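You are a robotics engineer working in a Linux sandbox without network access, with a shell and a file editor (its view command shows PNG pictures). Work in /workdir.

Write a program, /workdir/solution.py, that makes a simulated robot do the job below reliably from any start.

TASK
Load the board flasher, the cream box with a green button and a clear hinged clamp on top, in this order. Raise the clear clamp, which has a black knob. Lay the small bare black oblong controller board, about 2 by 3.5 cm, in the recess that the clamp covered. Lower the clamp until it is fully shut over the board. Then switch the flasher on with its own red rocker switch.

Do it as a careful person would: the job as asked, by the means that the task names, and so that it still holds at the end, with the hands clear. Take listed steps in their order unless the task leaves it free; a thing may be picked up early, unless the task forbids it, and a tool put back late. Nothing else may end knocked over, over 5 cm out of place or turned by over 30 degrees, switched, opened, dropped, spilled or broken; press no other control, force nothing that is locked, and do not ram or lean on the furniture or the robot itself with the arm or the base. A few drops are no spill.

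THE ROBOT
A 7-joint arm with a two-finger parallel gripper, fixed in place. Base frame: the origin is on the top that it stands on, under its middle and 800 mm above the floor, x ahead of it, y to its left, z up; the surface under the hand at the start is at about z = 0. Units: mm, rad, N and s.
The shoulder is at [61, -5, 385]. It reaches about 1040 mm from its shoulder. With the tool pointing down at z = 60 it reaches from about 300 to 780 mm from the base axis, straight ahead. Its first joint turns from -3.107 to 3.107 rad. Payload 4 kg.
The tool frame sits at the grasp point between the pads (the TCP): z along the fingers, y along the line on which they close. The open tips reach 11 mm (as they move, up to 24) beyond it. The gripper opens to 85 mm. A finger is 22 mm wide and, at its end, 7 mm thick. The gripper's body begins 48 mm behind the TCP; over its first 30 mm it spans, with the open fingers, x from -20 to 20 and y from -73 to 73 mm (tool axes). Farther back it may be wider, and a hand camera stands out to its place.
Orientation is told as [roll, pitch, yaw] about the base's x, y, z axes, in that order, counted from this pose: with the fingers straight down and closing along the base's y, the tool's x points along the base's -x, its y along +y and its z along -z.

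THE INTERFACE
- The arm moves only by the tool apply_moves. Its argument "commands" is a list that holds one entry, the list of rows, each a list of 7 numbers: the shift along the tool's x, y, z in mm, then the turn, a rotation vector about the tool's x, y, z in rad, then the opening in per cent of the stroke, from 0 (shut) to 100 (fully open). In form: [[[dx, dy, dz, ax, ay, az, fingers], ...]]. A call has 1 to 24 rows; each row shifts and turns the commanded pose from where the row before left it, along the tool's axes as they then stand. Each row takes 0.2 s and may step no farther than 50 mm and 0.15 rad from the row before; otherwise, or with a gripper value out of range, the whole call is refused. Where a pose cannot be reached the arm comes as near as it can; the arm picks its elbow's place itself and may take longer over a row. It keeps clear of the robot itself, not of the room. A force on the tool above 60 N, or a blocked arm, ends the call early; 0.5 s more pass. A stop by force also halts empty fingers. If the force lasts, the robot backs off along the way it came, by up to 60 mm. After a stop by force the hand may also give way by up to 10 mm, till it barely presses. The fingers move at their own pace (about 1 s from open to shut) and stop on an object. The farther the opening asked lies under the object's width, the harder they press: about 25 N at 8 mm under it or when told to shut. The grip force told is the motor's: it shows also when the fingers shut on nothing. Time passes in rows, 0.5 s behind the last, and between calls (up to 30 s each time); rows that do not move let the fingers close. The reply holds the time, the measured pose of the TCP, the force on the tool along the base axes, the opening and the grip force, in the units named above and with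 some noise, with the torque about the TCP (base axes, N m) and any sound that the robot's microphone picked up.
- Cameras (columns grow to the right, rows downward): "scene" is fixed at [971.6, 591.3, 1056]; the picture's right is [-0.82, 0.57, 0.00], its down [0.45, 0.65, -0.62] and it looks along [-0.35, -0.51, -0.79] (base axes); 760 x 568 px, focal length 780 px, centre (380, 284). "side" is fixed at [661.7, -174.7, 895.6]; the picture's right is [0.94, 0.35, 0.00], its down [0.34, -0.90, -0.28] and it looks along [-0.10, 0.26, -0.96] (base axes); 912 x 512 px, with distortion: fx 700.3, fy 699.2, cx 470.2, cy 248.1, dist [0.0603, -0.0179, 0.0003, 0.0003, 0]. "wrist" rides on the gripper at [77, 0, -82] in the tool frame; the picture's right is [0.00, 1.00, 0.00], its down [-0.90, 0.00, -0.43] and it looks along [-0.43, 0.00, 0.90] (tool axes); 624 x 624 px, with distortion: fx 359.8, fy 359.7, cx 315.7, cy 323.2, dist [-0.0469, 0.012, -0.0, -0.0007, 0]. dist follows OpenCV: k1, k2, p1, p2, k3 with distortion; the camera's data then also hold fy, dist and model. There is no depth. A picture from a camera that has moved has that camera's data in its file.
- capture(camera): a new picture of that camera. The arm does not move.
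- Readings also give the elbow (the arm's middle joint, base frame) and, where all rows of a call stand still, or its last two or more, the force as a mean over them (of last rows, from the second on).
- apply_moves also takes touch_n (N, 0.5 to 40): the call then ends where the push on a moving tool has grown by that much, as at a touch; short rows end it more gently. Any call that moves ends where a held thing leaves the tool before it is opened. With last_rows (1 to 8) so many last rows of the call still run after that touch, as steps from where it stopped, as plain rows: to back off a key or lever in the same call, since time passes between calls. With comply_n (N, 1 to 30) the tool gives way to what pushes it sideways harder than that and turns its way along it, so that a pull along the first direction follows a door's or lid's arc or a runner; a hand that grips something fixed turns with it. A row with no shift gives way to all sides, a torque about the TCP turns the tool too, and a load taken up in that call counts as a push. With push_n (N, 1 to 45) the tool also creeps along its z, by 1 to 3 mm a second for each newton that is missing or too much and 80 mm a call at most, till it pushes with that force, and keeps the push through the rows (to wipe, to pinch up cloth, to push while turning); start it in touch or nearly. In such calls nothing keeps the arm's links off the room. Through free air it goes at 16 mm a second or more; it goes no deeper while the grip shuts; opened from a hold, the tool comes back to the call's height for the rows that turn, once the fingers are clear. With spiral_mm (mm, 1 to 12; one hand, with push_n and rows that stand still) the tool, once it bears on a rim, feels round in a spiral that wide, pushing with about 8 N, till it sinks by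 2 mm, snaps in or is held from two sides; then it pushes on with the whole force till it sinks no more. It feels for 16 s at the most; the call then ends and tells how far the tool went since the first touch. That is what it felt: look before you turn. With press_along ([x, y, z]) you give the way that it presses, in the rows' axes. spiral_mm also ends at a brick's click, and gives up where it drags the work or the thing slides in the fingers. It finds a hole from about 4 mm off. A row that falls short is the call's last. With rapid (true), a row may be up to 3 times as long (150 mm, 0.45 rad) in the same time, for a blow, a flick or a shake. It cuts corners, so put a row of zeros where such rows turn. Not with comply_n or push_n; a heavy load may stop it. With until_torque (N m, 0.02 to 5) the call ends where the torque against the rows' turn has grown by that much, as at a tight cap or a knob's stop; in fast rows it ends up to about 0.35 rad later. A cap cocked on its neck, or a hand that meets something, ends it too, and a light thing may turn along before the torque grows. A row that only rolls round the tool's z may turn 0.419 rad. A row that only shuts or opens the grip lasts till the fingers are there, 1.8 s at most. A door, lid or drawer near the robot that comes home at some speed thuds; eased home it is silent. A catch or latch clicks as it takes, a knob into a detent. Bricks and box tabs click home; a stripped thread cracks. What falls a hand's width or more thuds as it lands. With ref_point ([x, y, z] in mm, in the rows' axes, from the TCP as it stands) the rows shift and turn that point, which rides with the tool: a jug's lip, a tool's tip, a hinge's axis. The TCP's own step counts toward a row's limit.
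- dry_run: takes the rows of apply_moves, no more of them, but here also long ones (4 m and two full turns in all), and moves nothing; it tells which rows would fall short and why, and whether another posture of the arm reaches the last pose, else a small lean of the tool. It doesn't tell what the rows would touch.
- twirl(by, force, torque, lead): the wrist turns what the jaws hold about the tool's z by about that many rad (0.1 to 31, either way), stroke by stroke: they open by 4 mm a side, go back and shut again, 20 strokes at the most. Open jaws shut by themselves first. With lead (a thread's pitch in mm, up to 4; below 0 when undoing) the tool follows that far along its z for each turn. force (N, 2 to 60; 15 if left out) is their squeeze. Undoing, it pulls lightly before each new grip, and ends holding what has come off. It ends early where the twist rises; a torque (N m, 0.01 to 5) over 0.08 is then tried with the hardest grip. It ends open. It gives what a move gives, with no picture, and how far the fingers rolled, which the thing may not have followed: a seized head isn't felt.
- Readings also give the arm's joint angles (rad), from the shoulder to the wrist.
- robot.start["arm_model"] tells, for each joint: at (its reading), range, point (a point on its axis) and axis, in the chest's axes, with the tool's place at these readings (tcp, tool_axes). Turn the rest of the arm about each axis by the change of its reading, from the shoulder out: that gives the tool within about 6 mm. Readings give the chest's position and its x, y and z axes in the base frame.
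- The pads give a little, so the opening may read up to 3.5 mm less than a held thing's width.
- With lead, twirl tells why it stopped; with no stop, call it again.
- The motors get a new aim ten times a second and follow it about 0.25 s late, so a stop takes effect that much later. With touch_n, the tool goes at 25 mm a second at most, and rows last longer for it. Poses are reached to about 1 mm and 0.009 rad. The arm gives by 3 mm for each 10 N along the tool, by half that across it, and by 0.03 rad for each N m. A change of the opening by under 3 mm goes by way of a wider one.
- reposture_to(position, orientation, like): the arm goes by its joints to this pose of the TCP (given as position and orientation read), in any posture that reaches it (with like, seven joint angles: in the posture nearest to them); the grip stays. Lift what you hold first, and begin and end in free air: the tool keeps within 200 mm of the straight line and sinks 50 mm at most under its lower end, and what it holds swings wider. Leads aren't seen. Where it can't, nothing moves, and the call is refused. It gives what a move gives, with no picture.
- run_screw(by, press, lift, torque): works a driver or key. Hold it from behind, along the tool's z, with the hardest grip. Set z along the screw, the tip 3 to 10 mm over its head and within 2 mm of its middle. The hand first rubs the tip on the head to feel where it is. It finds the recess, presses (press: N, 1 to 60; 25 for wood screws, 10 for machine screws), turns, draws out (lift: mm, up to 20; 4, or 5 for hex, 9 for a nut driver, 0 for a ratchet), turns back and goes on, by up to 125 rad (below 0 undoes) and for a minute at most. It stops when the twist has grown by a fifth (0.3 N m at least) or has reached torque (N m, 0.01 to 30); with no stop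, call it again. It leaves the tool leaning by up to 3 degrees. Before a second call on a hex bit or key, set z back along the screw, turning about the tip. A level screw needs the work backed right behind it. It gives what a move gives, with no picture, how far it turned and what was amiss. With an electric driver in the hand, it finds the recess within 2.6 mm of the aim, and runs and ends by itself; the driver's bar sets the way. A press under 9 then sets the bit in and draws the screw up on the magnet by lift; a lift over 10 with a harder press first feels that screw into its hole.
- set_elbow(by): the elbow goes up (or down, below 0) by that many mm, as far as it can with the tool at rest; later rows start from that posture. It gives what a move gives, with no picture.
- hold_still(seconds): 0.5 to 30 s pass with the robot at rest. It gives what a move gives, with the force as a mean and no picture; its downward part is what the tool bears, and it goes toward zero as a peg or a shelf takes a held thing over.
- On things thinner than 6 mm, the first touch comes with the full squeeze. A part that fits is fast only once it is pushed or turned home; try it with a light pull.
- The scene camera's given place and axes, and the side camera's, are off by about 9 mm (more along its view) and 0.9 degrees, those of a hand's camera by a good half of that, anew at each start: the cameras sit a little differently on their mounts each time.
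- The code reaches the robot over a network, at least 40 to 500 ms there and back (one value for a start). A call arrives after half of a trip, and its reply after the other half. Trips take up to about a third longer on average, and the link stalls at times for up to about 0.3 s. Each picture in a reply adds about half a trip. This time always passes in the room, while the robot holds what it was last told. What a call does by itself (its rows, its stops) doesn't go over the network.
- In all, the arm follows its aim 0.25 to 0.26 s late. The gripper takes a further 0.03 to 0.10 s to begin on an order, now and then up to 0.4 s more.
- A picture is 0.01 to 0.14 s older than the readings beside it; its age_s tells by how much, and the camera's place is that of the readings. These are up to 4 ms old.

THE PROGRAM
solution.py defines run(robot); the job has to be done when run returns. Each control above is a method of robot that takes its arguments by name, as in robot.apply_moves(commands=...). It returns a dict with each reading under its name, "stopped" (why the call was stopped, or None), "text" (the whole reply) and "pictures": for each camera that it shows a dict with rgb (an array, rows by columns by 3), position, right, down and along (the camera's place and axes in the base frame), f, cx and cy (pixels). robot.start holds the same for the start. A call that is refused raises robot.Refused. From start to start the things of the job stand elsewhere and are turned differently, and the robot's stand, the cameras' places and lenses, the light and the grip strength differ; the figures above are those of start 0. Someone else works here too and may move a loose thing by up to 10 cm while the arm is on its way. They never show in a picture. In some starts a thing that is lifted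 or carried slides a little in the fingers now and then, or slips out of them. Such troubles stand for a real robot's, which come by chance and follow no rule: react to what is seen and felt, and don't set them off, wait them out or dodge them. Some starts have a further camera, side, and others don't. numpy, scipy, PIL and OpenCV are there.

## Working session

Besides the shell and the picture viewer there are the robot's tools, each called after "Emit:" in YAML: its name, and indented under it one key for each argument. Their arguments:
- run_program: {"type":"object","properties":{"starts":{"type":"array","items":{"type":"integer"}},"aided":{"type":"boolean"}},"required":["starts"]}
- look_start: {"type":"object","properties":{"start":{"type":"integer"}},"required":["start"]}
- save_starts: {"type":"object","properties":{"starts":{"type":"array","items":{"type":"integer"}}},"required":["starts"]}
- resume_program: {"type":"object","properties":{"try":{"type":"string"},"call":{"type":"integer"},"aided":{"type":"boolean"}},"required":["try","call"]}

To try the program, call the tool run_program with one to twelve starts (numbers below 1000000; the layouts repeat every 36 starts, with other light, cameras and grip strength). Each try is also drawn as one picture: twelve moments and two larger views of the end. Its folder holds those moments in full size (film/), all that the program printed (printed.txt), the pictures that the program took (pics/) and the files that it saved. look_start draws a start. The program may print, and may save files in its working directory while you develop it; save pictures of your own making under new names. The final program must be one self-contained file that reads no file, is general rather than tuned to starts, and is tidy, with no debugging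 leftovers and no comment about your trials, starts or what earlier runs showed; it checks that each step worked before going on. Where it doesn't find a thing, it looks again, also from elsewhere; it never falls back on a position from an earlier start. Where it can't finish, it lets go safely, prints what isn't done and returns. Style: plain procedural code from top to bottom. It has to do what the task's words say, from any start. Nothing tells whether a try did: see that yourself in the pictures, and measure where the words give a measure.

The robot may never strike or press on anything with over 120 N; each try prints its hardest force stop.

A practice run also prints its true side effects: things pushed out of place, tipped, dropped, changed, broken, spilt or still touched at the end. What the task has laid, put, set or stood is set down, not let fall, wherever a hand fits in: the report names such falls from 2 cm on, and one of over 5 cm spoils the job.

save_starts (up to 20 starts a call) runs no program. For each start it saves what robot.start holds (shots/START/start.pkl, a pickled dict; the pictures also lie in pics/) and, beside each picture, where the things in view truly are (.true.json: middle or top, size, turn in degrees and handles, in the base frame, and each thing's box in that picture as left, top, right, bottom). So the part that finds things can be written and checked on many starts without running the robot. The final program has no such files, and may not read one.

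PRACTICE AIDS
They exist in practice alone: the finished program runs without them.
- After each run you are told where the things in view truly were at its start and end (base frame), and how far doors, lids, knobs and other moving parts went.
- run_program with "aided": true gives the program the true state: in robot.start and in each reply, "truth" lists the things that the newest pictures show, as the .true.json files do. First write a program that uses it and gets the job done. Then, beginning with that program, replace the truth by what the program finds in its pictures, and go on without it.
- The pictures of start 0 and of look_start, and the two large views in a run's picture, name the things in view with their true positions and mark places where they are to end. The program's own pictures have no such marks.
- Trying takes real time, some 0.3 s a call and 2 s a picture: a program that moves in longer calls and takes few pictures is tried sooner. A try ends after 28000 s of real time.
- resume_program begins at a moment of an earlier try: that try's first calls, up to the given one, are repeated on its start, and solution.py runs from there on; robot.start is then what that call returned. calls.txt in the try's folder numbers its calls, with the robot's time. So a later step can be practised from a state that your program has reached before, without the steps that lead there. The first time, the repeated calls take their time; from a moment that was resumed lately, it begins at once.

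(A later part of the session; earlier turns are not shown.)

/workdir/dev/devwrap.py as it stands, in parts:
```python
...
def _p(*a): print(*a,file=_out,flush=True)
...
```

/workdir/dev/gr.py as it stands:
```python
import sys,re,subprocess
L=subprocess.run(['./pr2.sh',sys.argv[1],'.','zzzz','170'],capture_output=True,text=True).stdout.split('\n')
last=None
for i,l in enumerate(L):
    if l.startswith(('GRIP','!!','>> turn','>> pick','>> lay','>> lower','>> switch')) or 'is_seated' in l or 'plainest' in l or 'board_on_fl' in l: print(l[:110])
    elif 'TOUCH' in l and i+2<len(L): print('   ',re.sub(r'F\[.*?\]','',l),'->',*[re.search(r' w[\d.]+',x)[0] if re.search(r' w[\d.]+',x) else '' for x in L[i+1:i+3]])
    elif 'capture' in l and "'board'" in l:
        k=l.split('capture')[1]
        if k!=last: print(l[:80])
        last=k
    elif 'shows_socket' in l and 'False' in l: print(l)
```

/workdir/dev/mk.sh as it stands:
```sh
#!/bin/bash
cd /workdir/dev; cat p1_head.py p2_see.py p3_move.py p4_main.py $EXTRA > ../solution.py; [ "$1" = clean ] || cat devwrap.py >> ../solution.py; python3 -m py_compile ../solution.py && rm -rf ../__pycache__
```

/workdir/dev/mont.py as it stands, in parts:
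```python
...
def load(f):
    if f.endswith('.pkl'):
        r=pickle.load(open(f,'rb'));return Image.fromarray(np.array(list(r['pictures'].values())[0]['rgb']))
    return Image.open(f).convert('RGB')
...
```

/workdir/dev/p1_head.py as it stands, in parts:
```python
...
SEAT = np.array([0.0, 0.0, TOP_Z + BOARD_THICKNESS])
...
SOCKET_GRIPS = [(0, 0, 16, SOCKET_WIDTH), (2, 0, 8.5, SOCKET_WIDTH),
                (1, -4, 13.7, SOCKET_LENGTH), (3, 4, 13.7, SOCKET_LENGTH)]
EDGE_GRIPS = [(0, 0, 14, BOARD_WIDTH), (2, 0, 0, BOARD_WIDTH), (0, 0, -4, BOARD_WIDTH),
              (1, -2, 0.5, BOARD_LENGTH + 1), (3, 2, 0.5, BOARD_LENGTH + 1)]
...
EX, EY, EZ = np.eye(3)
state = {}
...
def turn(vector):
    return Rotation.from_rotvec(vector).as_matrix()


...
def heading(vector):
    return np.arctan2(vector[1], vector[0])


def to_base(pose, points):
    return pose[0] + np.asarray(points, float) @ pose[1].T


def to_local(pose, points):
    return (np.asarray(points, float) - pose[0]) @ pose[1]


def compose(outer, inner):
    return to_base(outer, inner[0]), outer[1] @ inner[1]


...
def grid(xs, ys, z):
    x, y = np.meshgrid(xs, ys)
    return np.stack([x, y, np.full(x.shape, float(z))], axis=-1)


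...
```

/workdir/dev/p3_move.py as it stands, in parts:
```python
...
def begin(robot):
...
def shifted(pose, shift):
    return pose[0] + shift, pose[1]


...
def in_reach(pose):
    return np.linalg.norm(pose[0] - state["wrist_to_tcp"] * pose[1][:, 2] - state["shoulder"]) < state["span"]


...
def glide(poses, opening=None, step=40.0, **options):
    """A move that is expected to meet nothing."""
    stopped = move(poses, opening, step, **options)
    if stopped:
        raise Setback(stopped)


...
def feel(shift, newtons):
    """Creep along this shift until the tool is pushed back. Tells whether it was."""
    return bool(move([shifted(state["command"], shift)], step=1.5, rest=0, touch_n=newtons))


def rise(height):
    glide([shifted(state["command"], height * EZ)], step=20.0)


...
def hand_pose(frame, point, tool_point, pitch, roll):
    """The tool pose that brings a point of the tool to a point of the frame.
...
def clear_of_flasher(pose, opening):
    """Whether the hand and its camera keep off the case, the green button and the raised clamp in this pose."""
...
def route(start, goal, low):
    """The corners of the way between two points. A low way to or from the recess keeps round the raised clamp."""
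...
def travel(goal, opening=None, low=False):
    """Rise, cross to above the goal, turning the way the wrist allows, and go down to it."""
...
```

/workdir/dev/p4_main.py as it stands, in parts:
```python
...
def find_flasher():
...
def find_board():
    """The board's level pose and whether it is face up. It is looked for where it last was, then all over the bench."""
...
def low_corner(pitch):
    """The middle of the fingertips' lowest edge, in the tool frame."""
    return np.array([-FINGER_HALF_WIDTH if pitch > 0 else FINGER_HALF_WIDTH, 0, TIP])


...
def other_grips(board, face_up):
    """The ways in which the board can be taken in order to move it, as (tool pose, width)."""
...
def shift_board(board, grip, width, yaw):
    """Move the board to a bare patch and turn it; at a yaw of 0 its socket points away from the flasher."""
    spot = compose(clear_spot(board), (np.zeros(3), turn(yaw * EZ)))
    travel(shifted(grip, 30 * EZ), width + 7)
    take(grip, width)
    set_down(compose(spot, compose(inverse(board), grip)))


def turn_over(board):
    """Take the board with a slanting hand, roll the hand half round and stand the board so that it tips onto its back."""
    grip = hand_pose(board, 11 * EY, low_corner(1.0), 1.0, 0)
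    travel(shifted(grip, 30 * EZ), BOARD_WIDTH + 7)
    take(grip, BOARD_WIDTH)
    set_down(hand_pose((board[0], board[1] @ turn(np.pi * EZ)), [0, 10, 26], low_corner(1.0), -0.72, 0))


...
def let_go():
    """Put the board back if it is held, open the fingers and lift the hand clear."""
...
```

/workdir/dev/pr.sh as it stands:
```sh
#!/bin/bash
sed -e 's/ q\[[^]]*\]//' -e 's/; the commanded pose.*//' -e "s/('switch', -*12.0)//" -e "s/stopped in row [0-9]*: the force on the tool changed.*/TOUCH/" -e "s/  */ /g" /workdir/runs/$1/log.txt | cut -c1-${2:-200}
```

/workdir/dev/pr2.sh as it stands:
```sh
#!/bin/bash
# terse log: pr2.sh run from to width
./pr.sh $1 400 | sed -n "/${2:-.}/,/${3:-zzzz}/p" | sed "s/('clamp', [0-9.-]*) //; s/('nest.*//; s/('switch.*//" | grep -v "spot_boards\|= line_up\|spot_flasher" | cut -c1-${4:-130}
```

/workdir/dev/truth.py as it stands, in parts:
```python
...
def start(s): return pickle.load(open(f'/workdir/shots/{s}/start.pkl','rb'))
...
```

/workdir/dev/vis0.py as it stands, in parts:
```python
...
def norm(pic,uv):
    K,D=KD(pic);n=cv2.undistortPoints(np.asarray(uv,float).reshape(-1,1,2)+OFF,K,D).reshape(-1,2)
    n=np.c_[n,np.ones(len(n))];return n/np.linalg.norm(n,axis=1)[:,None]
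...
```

Emit:
run_program:
  starts: [3,20,8]
  aided: true

```text
start 3: the program ran to its end; ended at 1722 s after 472 calls; force stops 0; side effects: flasher was pushed out of place; picture: runs/016_start3/film.png
truly, at the start (base frame, mm): flasher clamp middle [793.0, -4.0, 57.0], turned to -0.0 degrees (shut 0.0, open 105.0); controller board middle [480.0, 55.0, 9.0], turned -45.0 degrees; flasher nest top [794.0, -4.0, 45.0], turned 76.0 degrees; flasher switch middle [859.0, -46.0, 25.0], turned to -12.0 degrees (shut -12.0, open 12.0); test key a middle [526.0, -206.0, 44.0], slid to -0.0 (shut 0.0, open 4.0); test key s middle [546.0, -226.0, 44.0], slid to -0.0 (shut 0.0, open 4.0); test key d middle [566.0, -246.0, 44.0], slid to -0.0 (shut 0.0, open 4.0); cross screwdriver middle [502.0, -148.0, 15.0], turned 43.0 degrees; key tester switch middle [503.0, -221.0, 21.0], turned to -12.0 degrees (shut -12.0, open 12.0); test key f middle [586.0, -266.0, 44.0], slid to -0.0 (shut 0.0, open 4.0); key tester middle [575.0, -217.0, 20.0], turned -45.0 degrees; block battery middle [626.0, -215.0, 31.0], turned -45.0 degrees; keycap puller middle [651.0, -149.0, 8.0], turned -37.0 degrees; cable middle [521.0, 10.0, 6.0], turned to 0.0 degrees (shut -55.0, open 55.0); wrapped base plate middle [381.0, -41.0, 9.0], turned -45.0 degrees; white ribbon cable middle [503.0, 28.0, 6.0], turned -45.0 degrees
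truly, at the end (base frame, mm): flasher clamp middle [677.0, 79.0, 95.0], turned to 105.0 degrees (shut 0.0, open 105.0); controller board middle [630.0, 55.0, 12.0], turned 116.0 degrees; flasher nest top [697.0, 29.0, 45.0], turned 22.0 degrees; flasher switch middle [700.0, -48.0, 25.0], turned to -12.0 degrees (shut -12.0, open 12.0); test key a middle [526.0, -206.0, 44.0], slid to -0.0 (shut 0.0, open 4.0); test key s middle [546.0, -226.0, 44.0], slid to -0.0 (shut 0.0, open 4.0); test key d middle [566.0, -246.0, 44.0], slid to -0.0 (shut 0.0, open 4.0); key tester switch middle [503.0, -221.0, 21.0], turned to -12.0 degrees (shut -12.0, open 12.0); test key f middle [586.0, -266.0, 44.0], slid to -0.0 (shut 0.0, open 4.0); key tester middle [575.0, -217.0, 20.0], turned -45.0 degrees; cross screwdriver middle [502.0, -148.0, 15.0], turned 43.0 degrees; block battery middle [626.0, -215.0, 31.0], turned -45.0 degrees; brown key switch middle [612.0, -353.0, 12.0], turned -39.0 degrees; brown key switch middle [628.0, -340.0, 12.0], turned -169.0 degrees; red key switch middle [647.0, -331.0, 12.0], turned 112.0 degrees; keycap puller middle [651.0, -149.0, 8.0], turned -37.0 degrees
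truly, parts that move: flasher clamp turns from 0 (shut) to 105 (open) degrees: -0 at the start, -0 to 105 on the way, 105 at the end; flasher switch turns from -12 (shut) to 12 (open) degrees: -12 at the start, -12 to -12 on the way, -12 at the end; test key a slides from 0 (shut) to 4 (open) mm: -0 at the start, -0 to -0 on the way, -0 at the end; test key s slides from 0 (shut) to 4 (open) mm: -0 at the start, -0 to -0 on the way, -0 at the end; test key d slides from 0 (shut) to 4 (open) mm: -0 at the start, -0 to -0 on the way, -0 at the end; key tester switch turns from -12 (shut) to 12 (open) degrees: -12 at the start, -12 to -12 on the way, -12 at the end; test key f slides from 0 (shut) to 4 (open) mm: -0 at the start, -0 to -0 on the way, -0 at the end; cable turns from -55 (shut) to 55 (open) degrees: 0 at the start, 0 to 0 on the way, 0 at the end
Setback: stopped in row 5: the held thing left the tool; the commanded pose is now the measured one
Setback: the board was not found
Setback: the board was not found
Setback: the board was not found
Setback: the board was not found
Setback: the board was not found
Setback: the board was not found
Setback: the board was not found
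Setback: the board was not found
Setback: the board was not found
Setback: the board was not found
Setback: the board was not found
Setback: the board was not found
Setback: the board was not found
Setback: the board was not found

start 20: the program ran to its end; ended at 438 s after 160 calls; force stops 0; side effects: controller was dropped, not set down; controller board was let fall 5 cm into its place; picture: runs/016_start20/film.png
truly, at the start (base frame, mm): flasher clamp middle [833.0, -67.0, 57.0], turned to -0.0 degrees (shut 0.0, open 105.0); controller board middle [502.0, -24.0, 7.0], turned 35.0 degrees; flasher nest top [834.0, -68.0, 45.0], turned 43.0 degrees; flasher switch middle [865.0, -139.0, 25.0], turned to -12.0 degrees (shut -12.0, open 12.0); sensor box lid middle [558.0, 165.0, 18.0], turned to 160.1 degrees (shut 0.0, open 182.0); sensor lens middle [514.0, 153.0, 12.0], turned -51.0 degrees; sensor chip middle [498.0, 140.0, 12.0], turned -50.0 degrees; wrapped holder board middle [487.0, 211.0, 7.0], turned -45.0 degrees; round sensor board middle [524.0, 123.0, 11.0], turned -51.0 degrees; sensor box middle [516.0, 132.0, 9.0], turned -51.0 degrees; desk mat middle [477.0, 195.0, 3.0], turned -45.0 degrees; bag of screws middle [545.0, 276.0, 9.0], turned -45.0 degrees; bag of thumb boards middle [591.0, 234.0, 7.0], turned -45.0 degrees; controller box lid middle [477.0, 100.0, 8.0], turned to 180.3 degrees (shut 0.0, open 182.0); bag of rubber pads middle [426.0, 164.0, 7.0], turned -45.0 degrees; cable middle [581.0, 130.0, 5.0], turned to -0.0 degrees (shut -55.0, open 55.0)
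truly, at the end (base frame, mm): flasher clamp middle [799.0, -29.0, 96.0], turned to 102.5 degrees (shut 0.0, open 105.0); controller board middle [770.0, -91.0, 2.0], turned -110.0 degrees; flasher nest top [833.0, -67.0, 45.0], turned 42.0 degrees; flasher switch middle [863.0, -139.0, 25.0], turned to -12.0 degrees (shut -12.0, open 12.0); board flasher middle [851.0, -58.0, 31.0], turned 42.0 degrees; flash button middle [887.0, -46.0, 47.0], slid to -0.0 (shut 0.0, open 3.0); trackball middle [820.0, -198.0, 21.0], turned -45.0 degrees; ball rest ring middle [820.0, -198.0, 4.0], turned -45.0 degrees; label printer switch middle [919.0, -173.0, 31.0], turned to -12.0 degrees (shut -12.0, open 12.0); keycap puller middle [686.0, -185.0, 8.0], turned -37.0 degrees; block battery middle [662.0, -250.0, 31.0], turned -45.0 degrees; case screw middle [796.0, -266.0, 7.0], turned 25.0 degrees; print button middle [984.0, -203.0, 80.0], slid to -0.0 (shut 0.0, open 3.0); label printer lid middle [1018.0, -127.0, 82.0], turned to -0.0 degrees (shut 0.0, open 105.0); case screw middle [802.0, -282.0, 7.0], turned 101.0 degrees; brass insert middle [812.0, -285.0, 7.0], turned -127.0 degrees
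truly, parts that move: flasher clamp turns from 0 (shut) to 105 (open) degrees: -0 at the start, -0 to 102.7 on the way, 102.5 at the end; flasher switch turns from -12 (shut) to 12 (open) degrees: -12 at the start, -12 to -12 on the way, -12 at the end; sensor box lid turns from 0 (shut) to 182 (open) degrees: 160.1 at the start, 160.1 to 160.1 on the way, 160.1 at the end; controller box lid turns from 0 (shut) to 182 (open) degrees: 180.3 at the start, 180.3 to 180.3 on the way, 180.3 at the end; cable turns from -55 (shut) to 55 (open) degrees: -0 at the start, -0 to -0 on the way, 0 at the end; flash button slides from 0 (shut) to 3 (open) mm: -0 at the start, -0 to -0 on the way, -0 at the end; cable turns from -55 (shut) to 55 (open) degrees: 0 at the start, 0 to 0 on the way, 0 at the end; cable turns from -55 (shut) to 55 (open) degrees: 0 at the start, 0 to 0 on the way, 0 at the end
Setback: the arm fell short
Setback: stopped in row 24: the held thing left the tool; the commanded pose is now the measured one
Setback: the board lies where the fingers cannot take it
Setback: the board lies where the fingers cannot take it
Setback: the board lies where the fingers cannot take it
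Setback: the board lies where the fingers cannot take it
Setback: the board lies where the fingers cannot take it
Setback: the board lies where the fingers cannot take it
Setback: the board lies where the fingers cannot take it
Setback: the board lies where the fingers cannot take it
Setback: the board lies where the fingers cannot take it
Setback: the board lies where the fingers cannot take it
Setback: the board lies where the fingers cannot take it
Setback: the board lies where the fingers cannot take it
Setback: the board lies where the fingers cannot take it
Setback: the board lies where the fingers cannot take it

start 8: the program ran to its end; ended at 443 s after 151 calls; force stops 0; side effects: controller was dropped, not set down; controller board was let fall 7 cm into its place; picture: runs/016_start8/film.png
truly, at the start (base frame, mm): flasher clamp middle [842.0, 87.0, 57.0], turned to -0.0 degrees (shut 0.0, open 105.0); controller board middle [547.0, -71.0, 7.0], turned 128.0 degrees; flasher nest top [842.0, 86.0, 45.0], turned -31.0 degrees; flasher switch middle [783.0, 36.0, 25.0], turned to -12.0 degrees (shut -12.0, open 12.0); wrapped holder board middle [487.0, 211.0, 7.0], turned -45.0 degrees; desk mat middle [477.0, 194.0, 3.0], turned -45.0 degrees; sensor chip middle [498.0, 140.0, 12.0], turned -50.0 degrees; sensor lens middle [514.0, 153.0, 12.0], turned -51.0 degrees; bag of rubber pads middle [426.0, 164.0, 7.0], turned -45.0 degrees; sensor box lid middle [558.0, 165.0, 18.0], turned to 160.1 degrees (shut 0.0, open 182.0); bag with audio cable middle [359.0, 257.0, 11.0], turned -45.0 degrees; sensor box middle [516.0, 131.0, 9.0], turned -51.0 degrees; flattened mat sleeve middle [413.0, 154.0, 0.0], turned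 -45.0 degrees; round sensor board middle [524.0, 123.0, 11.0], turned -51.0 degrees; bag of screws middle [545.0, 276.0, 9.0], turned -45.0 degrees; controller box lid middle [477.0, 100.0, 8.0], turned to 180.3 degrees (shut 0.0, open 182.0)
truly, at the end (base frame, mm): flasher clamp middle [867.0, 125.0, 97.0], turned to 93.7 degrees (shut 0.0, open 105.0); controller board middle [763.0, 69.0, 1.0], turned 177.0 degrees; flasher nest top [844.0, 86.0, 45.0], turned -30.0 degrees; flasher switch middle [785.0, 36.0, 25.0], turned to -12.0 degrees (shut -12.0, open 12.0); flash button middle [881.0, 41.0, 47.0], slid to -0.0 (shut 0.0, open 3.0); board flasher middle [858.0, 72.0, 31.0], turned -30.0 degrees; bag of audio jacks middle [682.0, 139.0, 8.0], turned -45.0 degrees; cable middle [641.0, 57.0, 6.0], turned to 0.0 degrees (shut -55.0, open 55.0); white ribbon cable middle [624.0, 75.0, 6.0], turned -45.0 degrees; cable middle [607.0, 92.0, 6.0], turned to -0.0 degrees (shut -55.0, open 55.0); cable middle [601.0, 18.0, 6.0], turned to 0.0 degrees (shut -55.0, open 55.0); bag of diodes middle [635.0, 189.0, 9.0], turned -45.0 degrees; cable middle [590.0, 111.0, 6.0], turned to -0.0 degrees (shut -55.0, open 55.0); white ribbon cable middle [583.0, 36.0, 6.0], turned -45.0 degrees; cable middle [581.0, 130.0, 5.0], turned to -0.0 degrees (shut -55.0, open 55.0); cable middle [565.0, 52.0, 6.0], turned to -0.0 degrees (shut -55.0, open 55.0)
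truly, parts that move: flasher clamp turns from 0 (shut) to 105 (open) degrees: -0 at the start, -0 to 95.6 on the way, 93.7 at the end; flasher switch turns from -12 (shut) to 12 (open) degrees: -12 at the start, -12 to -11.9 on the way, -12 at the end; sensor box lid turns from 0 (shut) to 182 (open) degrees: 160.1 at the start, 160.1 to 160.1 on the way, 160.1 at the end; controller box lid turns from 0 (shut) to 182 (open) degrees: 180.3 at the start, 180.3 to 180.3 on the way, 180.3 at the end; flash button slides from 0 (shut) to 3 (open) mm: -0 at the start, -0 to -0 on the way, -0 at the end; cable turns from -55 (shut) to 55 (open) degrees: 0 at the start, 0 to 0 on the way, 0 at the end; cable turns from -55 (shut) to 55 (open) degrees: -0 at the start, -0 to -0 on the way, -0 at the end; cable turns from -55 (shut) to 55 (open) degrees: -0 at the start, -0 to -0 on the way, -0 at the end
Setback: the board is not in the fingers
Setback: the board lies where the fingers cannot take it
Setback: the board lies where the fingers cannot take it
Setback: the board lies where the fingers cannot take it
Setback: the board lies where the fingers cannot take it
Setback: the board lies where the fingers cannot take it
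Setback: the board lies where the fingers cannot take it
Setback: the board lies where the fingers cannot take it
Setback: the board lies where the fingers cannot take it
Setback: the board lies where the fingers cannot take it
Setback: the board lies where the fingers cannot take it
Setback: the board lies where the fingers cannot take it
Setback: the board lies where the fingers cannot take it
Setback: the board lies where the fingers cannot take it
Setback: the board lies where the fingers cannot take it
```

```bash
cd /workdir/dev && for s in 3 20 8; do echo == $s; python3 gr.py 016_start$s | grep -v "^!! \(shift\|pick\|lay\|find\|turn\)\|^>> pick\|plainest\|shows_so" | awk '{k=$0; if(!(k in seen) || /GRIP/)print; seen[k]=1}' | sed 's/  */ /g' | cut -c1-120 | head -48; done
```

```text
== 3
 #1 capture ('board', -45.0, 0, [480.0, 55.0, 9.0], [7.0, 11.0]) 
 #41 t96.8 [485.6, 60.0, 33.1] [0.017, 0.087, 0.779] w13.4 TOUCH -> w8.7 w8.7
 #44 capture ('board', -45.0, 1, [481.0, 56.0, 34.0], [32.0, 37.0]) 
>> lay_board
GRIP dropped at [-49.51 -0.45 99.83]
 #51 capture ('board', -143.0, 0, [738.0, -59.0, 2.0], [0.0, 5.0]) 
 #59 t140.5 [741.9, -70.7, 27.0] [0.0, 0.15, 0.649] w14.4 TOUCH -> w7.3 w7.3
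!! seat_board stopped in row 5: the held thing left the tool
 #69 capture ('board', 116.0, 89, [630.0, 55.0, 12.0], [0.0, 23.0]) 
!! seat_board the board was not found
GRIP gave up
== 20
 #1 capture ('board', 35.0, 0, [502.0, -24.0, 7.0], [5.0, 9.0]) 
 #43 t96.0 [494.8, -15.9, 32.4] [0.002, 0.22, 2.18] w13.4 TOUCH -> w8.9 w8.9
 #46 capture ('board', 36.0, 0, [500.0, -25.0, 32.0], [30.0, 35.0]) 
>> lay_board
GRIP dropped at [-159.8 113.62 61.57]
 #53 capture ('board', 63.0, 0, [650.0, -93.0, 2.0], [0.0, 5.0]) 
 #58 t130.2 [640.4, -86.9, 27.7] [0.085, 0.234, 2.7] w13.7 TOUCH -> w8.8 w8.8
 #61 capture ('board', 62.0, 0, [652.0, -94.0, 27.0], [25.0, 30.0]) 
!! seat_board the arm fell short
 #64 t143.2 [642.3, -85.3, 28.2] [0.082, 0.23, 2.698] w8.8 TOUCH -> w18.5 w18.5
 #71 capture ('board', 62.0, 0, [652.0, -93.0, 2.0], [0.0, 5.0]) 
 #77 t174.6 [645.2, -86.8, 27.0] [0.07, 0.213, 2.681] w13.7 TOUCH -> w8.9 w8.9
 #80 capture ('board', 64.0, 4, [653.0, -94.0, 26.0], [23.0, 29.0]) 
GRIP dropped at [-168.95 136.33 61.57]
 #88 capture ('board', -97.0, 0, [607.0, -85.0, 2.0], [0.0, 5.0]) 
 #95 t214.6 [616.3, -86.7, 27.6] [0.068, 0.189, -0.092] w14.0 TOUCH -> w8.8 w8.8
 #98 capture ('board', -97.0, 0, [608.0, -85.0, 27.0], [25.0, 29.0]) 
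!! seat_board stopped in row 24: the held thing left the tool
 #103 capture ('board', -110.0, 0, [770.0, -91.0, 2.0], [0.0, 5.0]) 
!! seat_board the board lies where the fingers cannot take it
GRIP gave up
== 8
 #1 capture ('board', 128.0, 0, [547.0, -71.0, 7.0], [5.0, 9.0]) 
 #35 t89.1 [537.4, -77.8, 32.4] [0.011, -0.297, -2.482] w14.0 TOUCH -> w8.4 w8.4
 #38 capture ('board', 130.0, 0, [547.0, -71.0, 32.0], [29.0, 34.0]) 
>> lay_board
GRIP dropped at [ -73.65 -117.35 96.3 ]
 #46 capture ('board', -44.0, 0, [711.0, 11.0, 2.0], [0.0, 5.0]) 
 #52 t140.7 [720.4, 19.7, 27.7] [0.009, -0.298, 0.805] w13.3 TOUCH -> w9.0 w9.0
 #55 capture ('board', -44.0, 0, [711.0, 11.0, 27.0], [24.0, 29.0]) 
GRIP dropped at [-56.81 -87.78 100.27]
 #62 capture ('board', -38.0, 0, [715.0, 13.0, 2.0], [0.0, 5.0]) 
 #68 t182.4 [723.2, 22.2, 27.9] [0.012, -0.302, 0.906] w14.1 TOUCH -> w9.0 w9.0
 #71 capture ('board', -38.0, 1, [715.0, 13.0, 27.0], [25.0, 30.0]) 
GRIP dropped at [-41.76 -61.94 100.27]
 #78 capture ('board', -177.0, 173, [760.0, 67.0, 1.0], [-3.0, 6.0]) 
 #90 t229.2 [760.0, 70.7, 23.8] [0.004, 0.145, 3.026] w41.1 TOUCH -> w41.1 w32.6
!! seat_board the board is not in the fingers
 #97 capture ('board', 177.0, 173, [763.0, 69.0, 1.0], [-3.0, 6.0]) 
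!! seat_board the board lies where the fingers cannot take it
GRIP gave up
```

View /workdir/runs/016_start3/film.png

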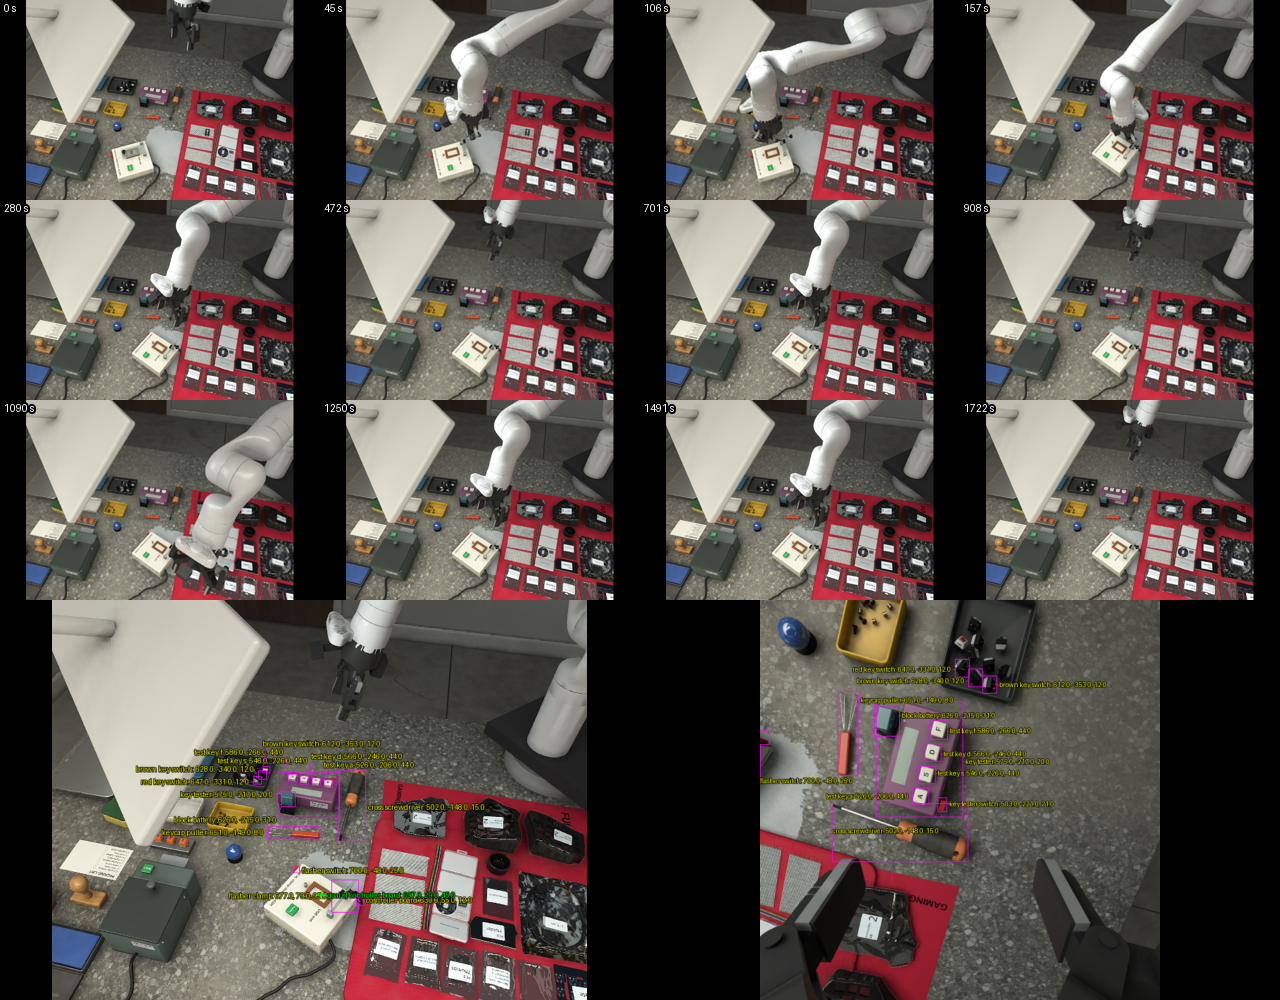

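```bash
cd /workdir/dev && ./pr.sh 016_start3 220 | sed -n '/#54 /,/#69 /p' | grep -v "spot_boards\|line_up" | sed "s/('switch.*//" | cut -c1-170 | head -24; echo; sed -n '/#61 /,/#63 /p' ../runs/016_start20/log.txt | cut -c1-330;  ./pr2.sh 016_start20 '#98 ' '#100 ' 150;  ./pr2.sh 016_start8 '#86 ' '#93 ' 150
```

```text
 #54 t133.0 [744.9, -69.2, 116.0] [0.0, 0.152, 0.648] F[0.4, 0.0, -0.3] w14.4 
 #55 t134.4 [743.7, -70.9, 54.8] [-0.002, 0.152, 0.649] F[0.26, 0.07, -0.38] w14.4 
 #56 t136.3 [744.0, -71.7, 31.4] [-0.002, 0.152, 0.649] F[0.18, 0.11, -0.38] w14.4 
 #57 t137.4 [742.8, -72.3, 32.1] [-0.002, 0.15, 0.649] F[0.04, 0.06, -0.21] w14.4 
 #58 t138.6 [742.1, -71.6, 31.9] [-0.002, 0.15, 0.649] F[-0.23, -0.18, 0.03] w14.4 
 #59 t140.5 [741.9, -70.7, 27.0] [0.0, 0.15, 0.649] F[-1.0, 0.6, 0.7] w14.4 TOUCH
 #60 t142.1 [741.2, -71.5, 27.0] [0.0, 0.15, 0.649] F[-0.09, 0.17, 0.53] w7.3 
 #61 t143.3 [741.9, -71.4, 53.4] [0.0, 0.152, 0.649] F[-0.1, 0.4, 0.8] w7.3 
 #62 t148.7 [695.7, -32.8, 101.8] [0.024, -0.132, -3.061] F[2.2, -0.9, 1.2] w7.3 
 #63 t154.1 [645.6, 9.1, 91.2] [-0.016, 0.152, -0.248] F[2.2, -2.1, 4.0] w7.3 
 #64 t155.6 [641.0, 11.4, 38.5] [0.019, 0.157, -0.117] F[-1.0, -4.16, -0.78] w0.3 stopped in row 5: the held thing left the tool
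!! shift_board stopped in row 5: the held thing left the tool
!! seat_board stopped in row 5: the held thing left the tool
>> let_go
 #65 t157.0 [641.2, 10.9, 38.7] [0.018, 0.157, -0.117] F[-0.28, 0.18, -0.04] w6.1 
 #66 t159.2 [641.7, 13.1, 175.9] [0.018, 0.157, -0.117] F[-0.3, 0.2, -0.5] w6.1 
>> seat_board
>> find_board
 #67 t165.6 [651.0, 12.0, 190.6] [0.061, 0.138, -2.667] F[-1.0, -0.1, -0.2] w85.4 
 #68 t167.6 [651.9, 11.8, 193.9] [0.0, 0.201, -3.114] F[0.25, 0.06, -0.43] w85.4 
 #69 capture ('clamp', 105.0) ('board', 116.0, 89, [630.0, 55.0, 12.0], [0.0, 23.0]) ('nest', [697.0, 29.0, 45.0], 22.0) 

   #61 capture ('clamp', 102.5) ('board', 62.0, 0, [652.0, -94.0, 27.0], [25.0, 30.0]) ('nest', [833.0, -67.0, 45.0], 42.0) ('switch', -12.0)
 = fit_board ([651.5  -93.34  27.41] rpy [-0.2  3.4 62.8] 0.789)
 = board_in_hand [ 6.13  0.15 27.68] rpy [-166.7    1.1  -89. ]
>> lay_board
   #62 t137.0 [815.5, -69.8, 99.0] [-0.049, 0.215, 1.653] F[-0.3, 0.0, -0.7] w8.8 q[ 0.    1.52  0.69  0.04 -0.48  1.52 -1.47]  out of reach, approached as far as the arm can: row 12 (row 12: joint 4 at its end (1 is at the shoulder); short by 1.0 mm and 0.052 rad)
!! lay_board the arm fell short
!! seat_board the arm fell short
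>> let_go
   #63 t140.5 [638.9, -85.9, 40.5] [0.082, 0.23, 2.698] F[0.13, -0.2, -0.22] w8.8 q[ 0.17  1.04  0.39  1.57 -0.42  0.42 -0.07] 
 #98 capture ('board', -97.0, 0, [608.0, -85.0, 27.0], [25.0, 29.0]) 
 = fit_board ([606.67 -84.85 26.45] rpy [ 1.7 2.3 -97. ] 0.796)
 = board_in_hand [ 4.9 0.18 27.43] rpy [-167.4 1.3 -88.8]
>> lay_board
 #99 t223.6 [803.1, -88.7, 100.8] [-0.061, 0.129, 2.531] F[0.2, 0.0, 0.2] w0.1 stopped in row 24: the held thing left the tool
!! lay_board stopped in row 24: the held thing left the tool
!! seat_board stopped in row 24: the held thing left the tool
>> let_go
 #100 t225.0 [803.0, -88.8, 100.8] [-0.061, 0.129, 2.529] F[0.14, -0.24, -0.07] w5.9 
 #86 t224.3 [760.4, 69.9, 23.7] [-0.002, 0.152, 3.025] F[-1.12, -2.01, 7.83] w41.7 
 #87 t225.5 [760.4, 69.9, 23.7] [-0.002, 0.152, 3.025] F[-1.83, -2.03, 9.24] w41.7 
 #88 t226.7 [760.3, 69.9, 23.7] [-0.002, 0.154, 3.025] F[-1.63, -2.28, 10.62] w41.7 
 #89 t227.8 [760.4, 70.7, 23.5] [0.004, 0.147, 3.025] F[-0.95, -2.27, 10.07] w41.7 
 #90 t229.2 [760.0, 70.7, 23.8] [0.004, 0.145, 3.026] F[-0.8, 0.1, 1.6] w41.1 TOUCH
 #91 t230.1 [760.2, 70.7, 23.7] [0.002, 0.147, 3.026] F[-1.7, -0.1, 3.1] w41.1 
 #92 t231.6 [761.9, 72.2, 26.7] [0.002, 0.147, 3.026] F[-1.95, 0.29, 5.03] w32.6 stopped in row 3: the held thing left the tool
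 #93 t232.8 [762.8, 71.7, 52.2] [0.0, 0.148, 3.025] F[-0.5, -0.8, -0.7] w29.4 
```

```bash
cd /workdir/dev && cat > t22.py <<'E'
from lib2 import *
exec(open('p4_main.py').read())
class R: pass
def setup(s):
    r=R();r.start=pickle.load(open(f'../shots/{s}/start.pkl','rb'));begin(r)
    T={}
    for f in glob.glob(f'../shots/{s}/pics/*.true.json'): T.update({t['name']:t for t in json.load(open(f))['things']})
    n=T['flasher nest'];c=T['flasher clamp']
    y=np.array(c['pivot'][:2])-n['top'][:2];state['flasher']=(np.r_[n['top'][:2],0.],turn((heading(y)-np.pi/2)*EZ))
    state['home']=np.array(T['controller board']['centre'])
def grips(board,up,sides,pmax,rolls,slack=7):
    g=[]
    for q,x,y,w in (SOCKET_GRIPS if up else [])+EDGE_GRIPS:
        for pitch,roll,side in itertools.product(np.arange(0.15,pmax,0.05),rolls,sides):
            fr=compose(board,([x,y,0],turn((q+1-side)*np.pi/2*EZ)))
            po=hand_pose(fr,np.zeros(3),low_corner(side*pitch),side*pitch,roll)
            if in_reach(po) and clear_of_flasher(po,w+slack): g.append((w,pitch));break
    return g
if __name__=='__main__':
    rng=np.random.default_rng(0);cases=[]
    for s in range(0,36):
        setup(s);fl=state['flasher'];c=to_local(fl,route(state['home'],to_base(fl,SEAT),True))
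        k=0
        while k<6:
            a=c[-2]*rng.uniform(0,1)+rng.normal(0,15,3);a[2]=1.6;b=(a,turn(rng.uniform(0,6.3)*EZ))
            pts=to_base(b,grid([-9,0,9],[-17,0,17],0).reshape(-1,3));gap=np.linalg.norm(np.maximum(np.abs(pts[:,:2]-[20,-5])-[60,65],0),axis=1).min()
            if 0<gap<20: cases.append((s,compose(fl,b),gap));k+=1
    for name,args in (('now',([1],0.5,[0])),('both',([1,-1],0.5,[0])),('both.65',([1,-1],0.66,[0])),('roll',([1,-1],0.5,[0,.07,-.07]))):
        res=[]
        for s,b,gap in cases:
            if not res or s!=last: setup(s)
            last=s;u=grips(b,True,*args);d=[x for x in u if x[0]>10]
            res.append((gap,any(x[0]<10 for x in u),len(u)>0,any(x[0]<20 for x in d),len(d)>0))
        res=np.array(res,float)
        print(name,[res[(res[:,0]>a)&(res[:,0]<=b),1:].mean(0) for a,b in((0,5),(5,10),(10,20))])
E
time python3 t22.py
```

```text
now [array([0.36, 0.42, 0.22, 0.31]), array([0.6 , 0.8 , 0.63, 0.7 ]), array([0.84, 0.96, 0.64, 0.93])]
both [array([0.39, 0.44, 0.22, 0.31]), array([0.6 , 0.8 , 0.63, 0.7 ]), array([0.85, 0.97, 0.64, 0.94])]
both.65 [array([0.42, 0.5 , 0.25, 0.33]), array([0.62, 0.83, 0.65, 0.73]), array([0.89, 0.97, 0.67, 0.95])]
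roll [array([0.42, 0.44, 0.22, 0.31]), array([0.62, 0.85, 0.67, 0.73]), array([0.85, 0.99, 0.78, 0.98])]
real	1m3.632s
user	1m2.224s
sys	0m0.744s
```

```bash
cd /workdir/dev && cat > x8.py <<'E'


def run(robot):
    begin(robot)
    find_flasher(); state["clamp"] = 0
    board, up = find_board()
    shift_board(board, *other_grips(board, up)[0], 0)
    for face in range(2):
        for k, (press, pitch, q, opening) in enumerate([(0.5, 0.1, 1, 0), (2, 0.1, 3, 0), (0.5, 0.4, 1, 0), (2, 0.4, 3, 0), (1, 0.25, 1, 8), (4, 0.25, 3, 0)]):
            board, up = find_board()
            frame = compose(board, ([0, -3, 0], turn(q * np.pi / 2 * EZ)))
            pose = hand_pose(frame, np.zeros(3), low_corner(pitch), pitch, 0)
            _p("GRIP drag", press, pitch, q, opening, up)
            travel(shifted(pose, 12 * EZ), opening)
            feel(-20 * EZ, 3)
            glide([shifted(state["command"], -press * EZ)])
            glide([shifted(state["command"], 20 * frame[1][:, 1])], step=4.0)
            _p("GRIP force", state["reply"]["contact_force"])
            rise(30)
        if face == 0:
            board, up = find_board()
            shift_board(board, *other_grips(board, up)[0], 0)
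            turn_over(find_board()[0]); let_go()
    find_board()
E
EXTRA=x8.py ./mk.sh
```

```text
(no output)
```

Emit:
run_program:
  starts: [4]
  aided: true

```text
start 4: the program crashed; ended at 340 s after 99 calls; force stops 0; side effects: none; picture: runs/017_start4/film.png
truly, at the start (base frame, mm): flasher clamp middle [686.0, 180.0, 57.0], turned to -0.0 degrees (shut 0.0, open 105.0); controller board middle [361.0, 106.0, 7.0], turned -45.0 degrees; flasher nest top [687.0, 180.0, 45.0], turned 52.0 degrees; flasher switch middle [729.0, 115.0, 25.0], turned to -12.0 degrees (shut -12.0, open 12.0); sensor chip middle [356.0, 281.0, 12.0], turned -50.0 degrees; sensor lens middle [373.0, 294.0, 12.0], turned -51.0 degrees; round sensor board middle [383.0, 264.0, 11.0], turned -51.0 degrees; sensor box lid middle [417.0, 306.0, 18.0], turned to 160.1 degrees (shut 0.0, open 182.0); sensor box middle [375.0, 273.0, 9.0], turned -51.0 degrees; controller box lid middle [336.0, 241.0, 8.0], turned to 180.3 degrees (shut 0.0, open 182.0); wrapped holder board middle [346.0, 353.0, 7.0], turned -45.0 degrees; desk mat middle [336.0, 336.0, 3.0], turned -45.0 degrees; bag of rubber pads middle [285.0, 305.0, 7.0], turned -45.0 degrees; cable middle [396.0, 232.0, 5.0], turned to -0.0 degrees (shut -55.0, open 55.0); rainbow ribbon cable middle [374.0, 213.0, 5.0], turned -45.0 degrees; cable middle [418.0, 251.0, 5.0], turned to -0.0 degrees (shut -55.0, open 55.0)
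truly, at the end (base frame, mm): flasher clamp middle [686.0, 180.0, 57.0], turned to -0.0 degrees (shut 0.0, open 105.0); controller board middle [555.0, 146.0, 2.0], turned 104.0 degrees; flasher nest top [687.0, 180.0, 45.0], turned 52.0 degrees; flasher switch middle [729.0, 115.0, 25.0], turned to -12.0 degrees (shut -12.0, open 12.0); cable middle [500.0, 198.0, 6.0], turned to 0.0 degrees (shut -55.0, open 55.0); cable middle [460.0, 160.0, 6.0], turned to 0.0 degrees (shut -55.0, open 55.0); white ribbon cable middle [482.0, 216.0, 6.0], turned -45.0 degrees; white ribbon cable middle [442.0, 177.0, 6.0], turned -45.0 degrees; cable middle [466.0, 234.0, 6.0], turned to -0.0 degrees (shut -55.0, open 55.0); cable middle [424.0, 194.0, 6.0], turned to -0.0 degrees (shut -55.0, open 55.0); cable middle [414.0, 116.0, 6.0], turned to 0.0 degrees (shut -55.0, open 55.0); bag of audio jacks middle [541.0, 281.0, 8.0], turned -45.0 degrees; white ribbon cable middle [397.0, 134.0, 6.0], turned -45.0 degrees; cable middle [448.0, 252.0, 6.0], turned to -0.0 degrees (shut -55.0, open 55.0); cable middle [405.0, 211.0, 6.0], turned to -0.0 degrees (shut -55.0, open 55.0); cable middle [380.0, 152.0, 6.0], turned to -0.0 degrees (shut -55.0, open 55.0)
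truly, parts that move: flasher clamp turns from 0 (shut) to 105 (open) degrees: -0 at the start, -0 to -0 on the way, -0 at the end; flasher switch turns from -12 (shut) to 12 (open) degrees: -12 at the start, -12 to -12 on the way, -12 at the end; sensor box lid turns from 0 (shut) to 182 (open) degrees: 160.1 at the start, 160.1 to 160.1 on the way, 160.1 at the end; controller box lid turns from 0 (shut) to 182 (open) degrees: 180.3 at the start, 180.3 to 180.3 on the way, 180.3 at the end; cable turns from -55 (shut) to 55 (open) degrees: -0 at the start, -0 to -0 on the way, -0 at the end; cable turns from -55 (shut) to 55 (open) degrees: -0 at the start, -0 to -0 on the way, -0 at the end; flash button slides from 0 (shut) to 3 (open) mm: -0 at the start, -0 to -0 on the way, -0 at the end; cable turns from -55 (shut) to 55 (open) degrees: 0 at the start, 0 to 0 on the way, 0 at the end
Traceback (most recent call last):
  File "solution.py", line 1193, in run
    try:_run(spy)
        ~~~~^^^^^
  File "solution.py", line 1147, in run
    turn_over(find_board()[0]); let_go()
    ~~~~~~~~~^^^^^^^^^^^^^^^^^
  File "solution.py", line 1181, in g
    try: r=f(*a,**k)
           ~^^^^^^^^
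  File "solution.py", line 1032, in turn_over
    travel(shifted(grip, 30 * EZ), BOARD_WIDTH + 7)
    ~~~~~~^^^^^^^^^^^^^^^^^^^^^^^^^^^^^^^^^^^^^^^^^
  File "solution.py", line 658, in travel
    glide(poses + [goal], opening, rest=2)
    ~~~~~^^^^^^^^^^^^^^^^^^^^^^^^^^^^^^^^^
  File "solution.py", line 556, in glide
    raise Setback(stopped)
<run_path>.Setback: the arm fell short
```

```bash
cd /workdir/dev && python3 gr.py 017_start4 | sed 's/  */ /g' | grep -v "TOUCH\|shows"
```

```text
 #1 capture ('board', -45.0, 0, [361.0, 106.0, 7.0], [5.0, 9.0]) 
 = plainest [572.89 89.77 2.74]
 #35 capture ('board', 104.0, 0, [572.0, 90.0, 2.0], [0.0, 5.0]) 
GRIP drag 0.5 0.1 1 0 True
GRIP force [0.9, -0.3, 0.6]
 #42 capture ('board', 104.0, 0, [572.0, 89.0, 2.0], [0.0, 5.0]) 
GRIP drag 2 0.1 3 0 True
GRIP force [0.4, -1.8, 5.4]
 #49 capture ('board', 105.0, 0, [569.0, 105.0, 2.0], [0.0, 5.0]) 
GRIP drag 0.5 0.4 1 0 True
GRIP force [-1.1, 1.9, 3.1]
 #56 capture ('board', 105.0, 0, [573.0, 91.0, 2.0], [0.0, 5.0]) 
GRIP drag 2 0.4 3 0 True
GRIP force [0.2, -1.7, 4.3]
 #64 capture ('board', 105.0, 0, [569.0, 106.0, 2.0], [0.0, 5.0]) 
GRIP drag 1 0.25 1 8 True
GRIP force [-0.2, 1.7, 3.4]
 #72 capture ('board', 105.0, 0, [573.0, 93.0, 2.0], [0.0, 5.0]) 
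GRIP drag 4 0.25 3 0 True
GRIP force [0.3, -1.9, 6.9]
 #81 capture ('board', 106.0, 0, [571.0, 110.0, 2.0], [0.0, 5.0]) 
 = plainest [554.79 145.01 2.74]
 #98 capture ('board', 104.0, 0, [555.0, 146.0, 2.0], [0.0, 5.0]) 
>> turn_over
!! turn_over the arm fell short
```

```bash
cd /workdir/dev && ./pr2.sh 017_start4 '#36 ' '#49 ' 150 | grep "^ #"; sed -n '/#97 /,$p' ../runs/017_start4/log.txt | grep " t[0-9]" | cut -c1-330
```

```text
 #36 t115.0 [572.2, 99.0, 35.9] [0.002, 0.099, -1.319] F[0.24, 0.1, -0.37] w0.0 
 #37 t117.8 [572.5, 100.0, 26.4] [0.002, 0.098, -1.319] F[-0.3, 0.2, 1.3] w0.0 TOUCH
 #38 t119.2 [571.8, 99.1, 26.4] [0.002, 0.1, -1.32] F[-0.4, 0.0, 0.1] w0.0 
 #39 t121.5 [576.8, 79.5, 26.3] [0.002, 0.1, -1.32] F[0.9, -0.3, 0.6] w0.0 
 #40 t123.2 [577.1, 80.1, 56.3] [0.002, 0.1, -1.32] F[-0.5, 0.2, -1.0] w0.0 
 #41 t128.4 [583.1, 90.5, 185.8] [-0.005, 0.196, -2.957] F[-0.02, 0.0, 0.29] w85.1 
 #42 capture ('board', 104.0, 0, [572.0, 89.0, 2.0], [0.0, 5.0]) 
 #43 t144.4 [575.9, 82.3, 35.7] [0.0, 0.094, 1.825] F[0.62, 0.14, -1.05] w0.0 
 #44 t147.2 [576.1, 80.8, 26.6] [0.0, 0.094, 1.825] F[-0.7, -0.1, 1.3] w0.0 TOUCH
 #45 t148.6 [576.3, 80.9, 26.4] [0.0, 0.092, 1.826] F[-1.7, 0.0, 3.8] w0.0 
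 #46 t151.0 [572.5, 99.0, 26.0] [-0.004, 0.094, 1.824] F[0.4, -1.8, 5.4] w0.0 
 #47 t152.5 [571.6, 99.9, 53.6] [0.0, 0.094, 1.826] F[0.2, -0.3, 0.0] w0.0 
 #48 t157.7 [584.0, 91.8, 186.6] [0.0, 0.197, -2.963] F[-0.09, -0.08, -0.03] w85.3 
 #49 capture ('board', 105.0, 0, [569.0, 105.0, 2.0], [0.0, 5.0]) 
   #97 t323.6 [561.0, 148.4, 189.6] [0.0, 0.206, -2.847] F[-0.04, 0.01, 0.1] w84.9 q[ 0.75  0.72  0.72  1.79 -0.78  0.7   0.68] 
   #99 t339.3 [534.7, 141.1, 175.4] [0.0, 0.946, -2.893] F[-0.1, 0.0, 0.6] w24.8 q[ 0.6   0.88  0.37  2.53 -3.06  1.18  2.82]  out of reach, approached as far as the arm can: row 8 (row 8: joint 4, 5 at its end (1 is at the shoulder); short by 4.0 mm and 0.052 rad)
```

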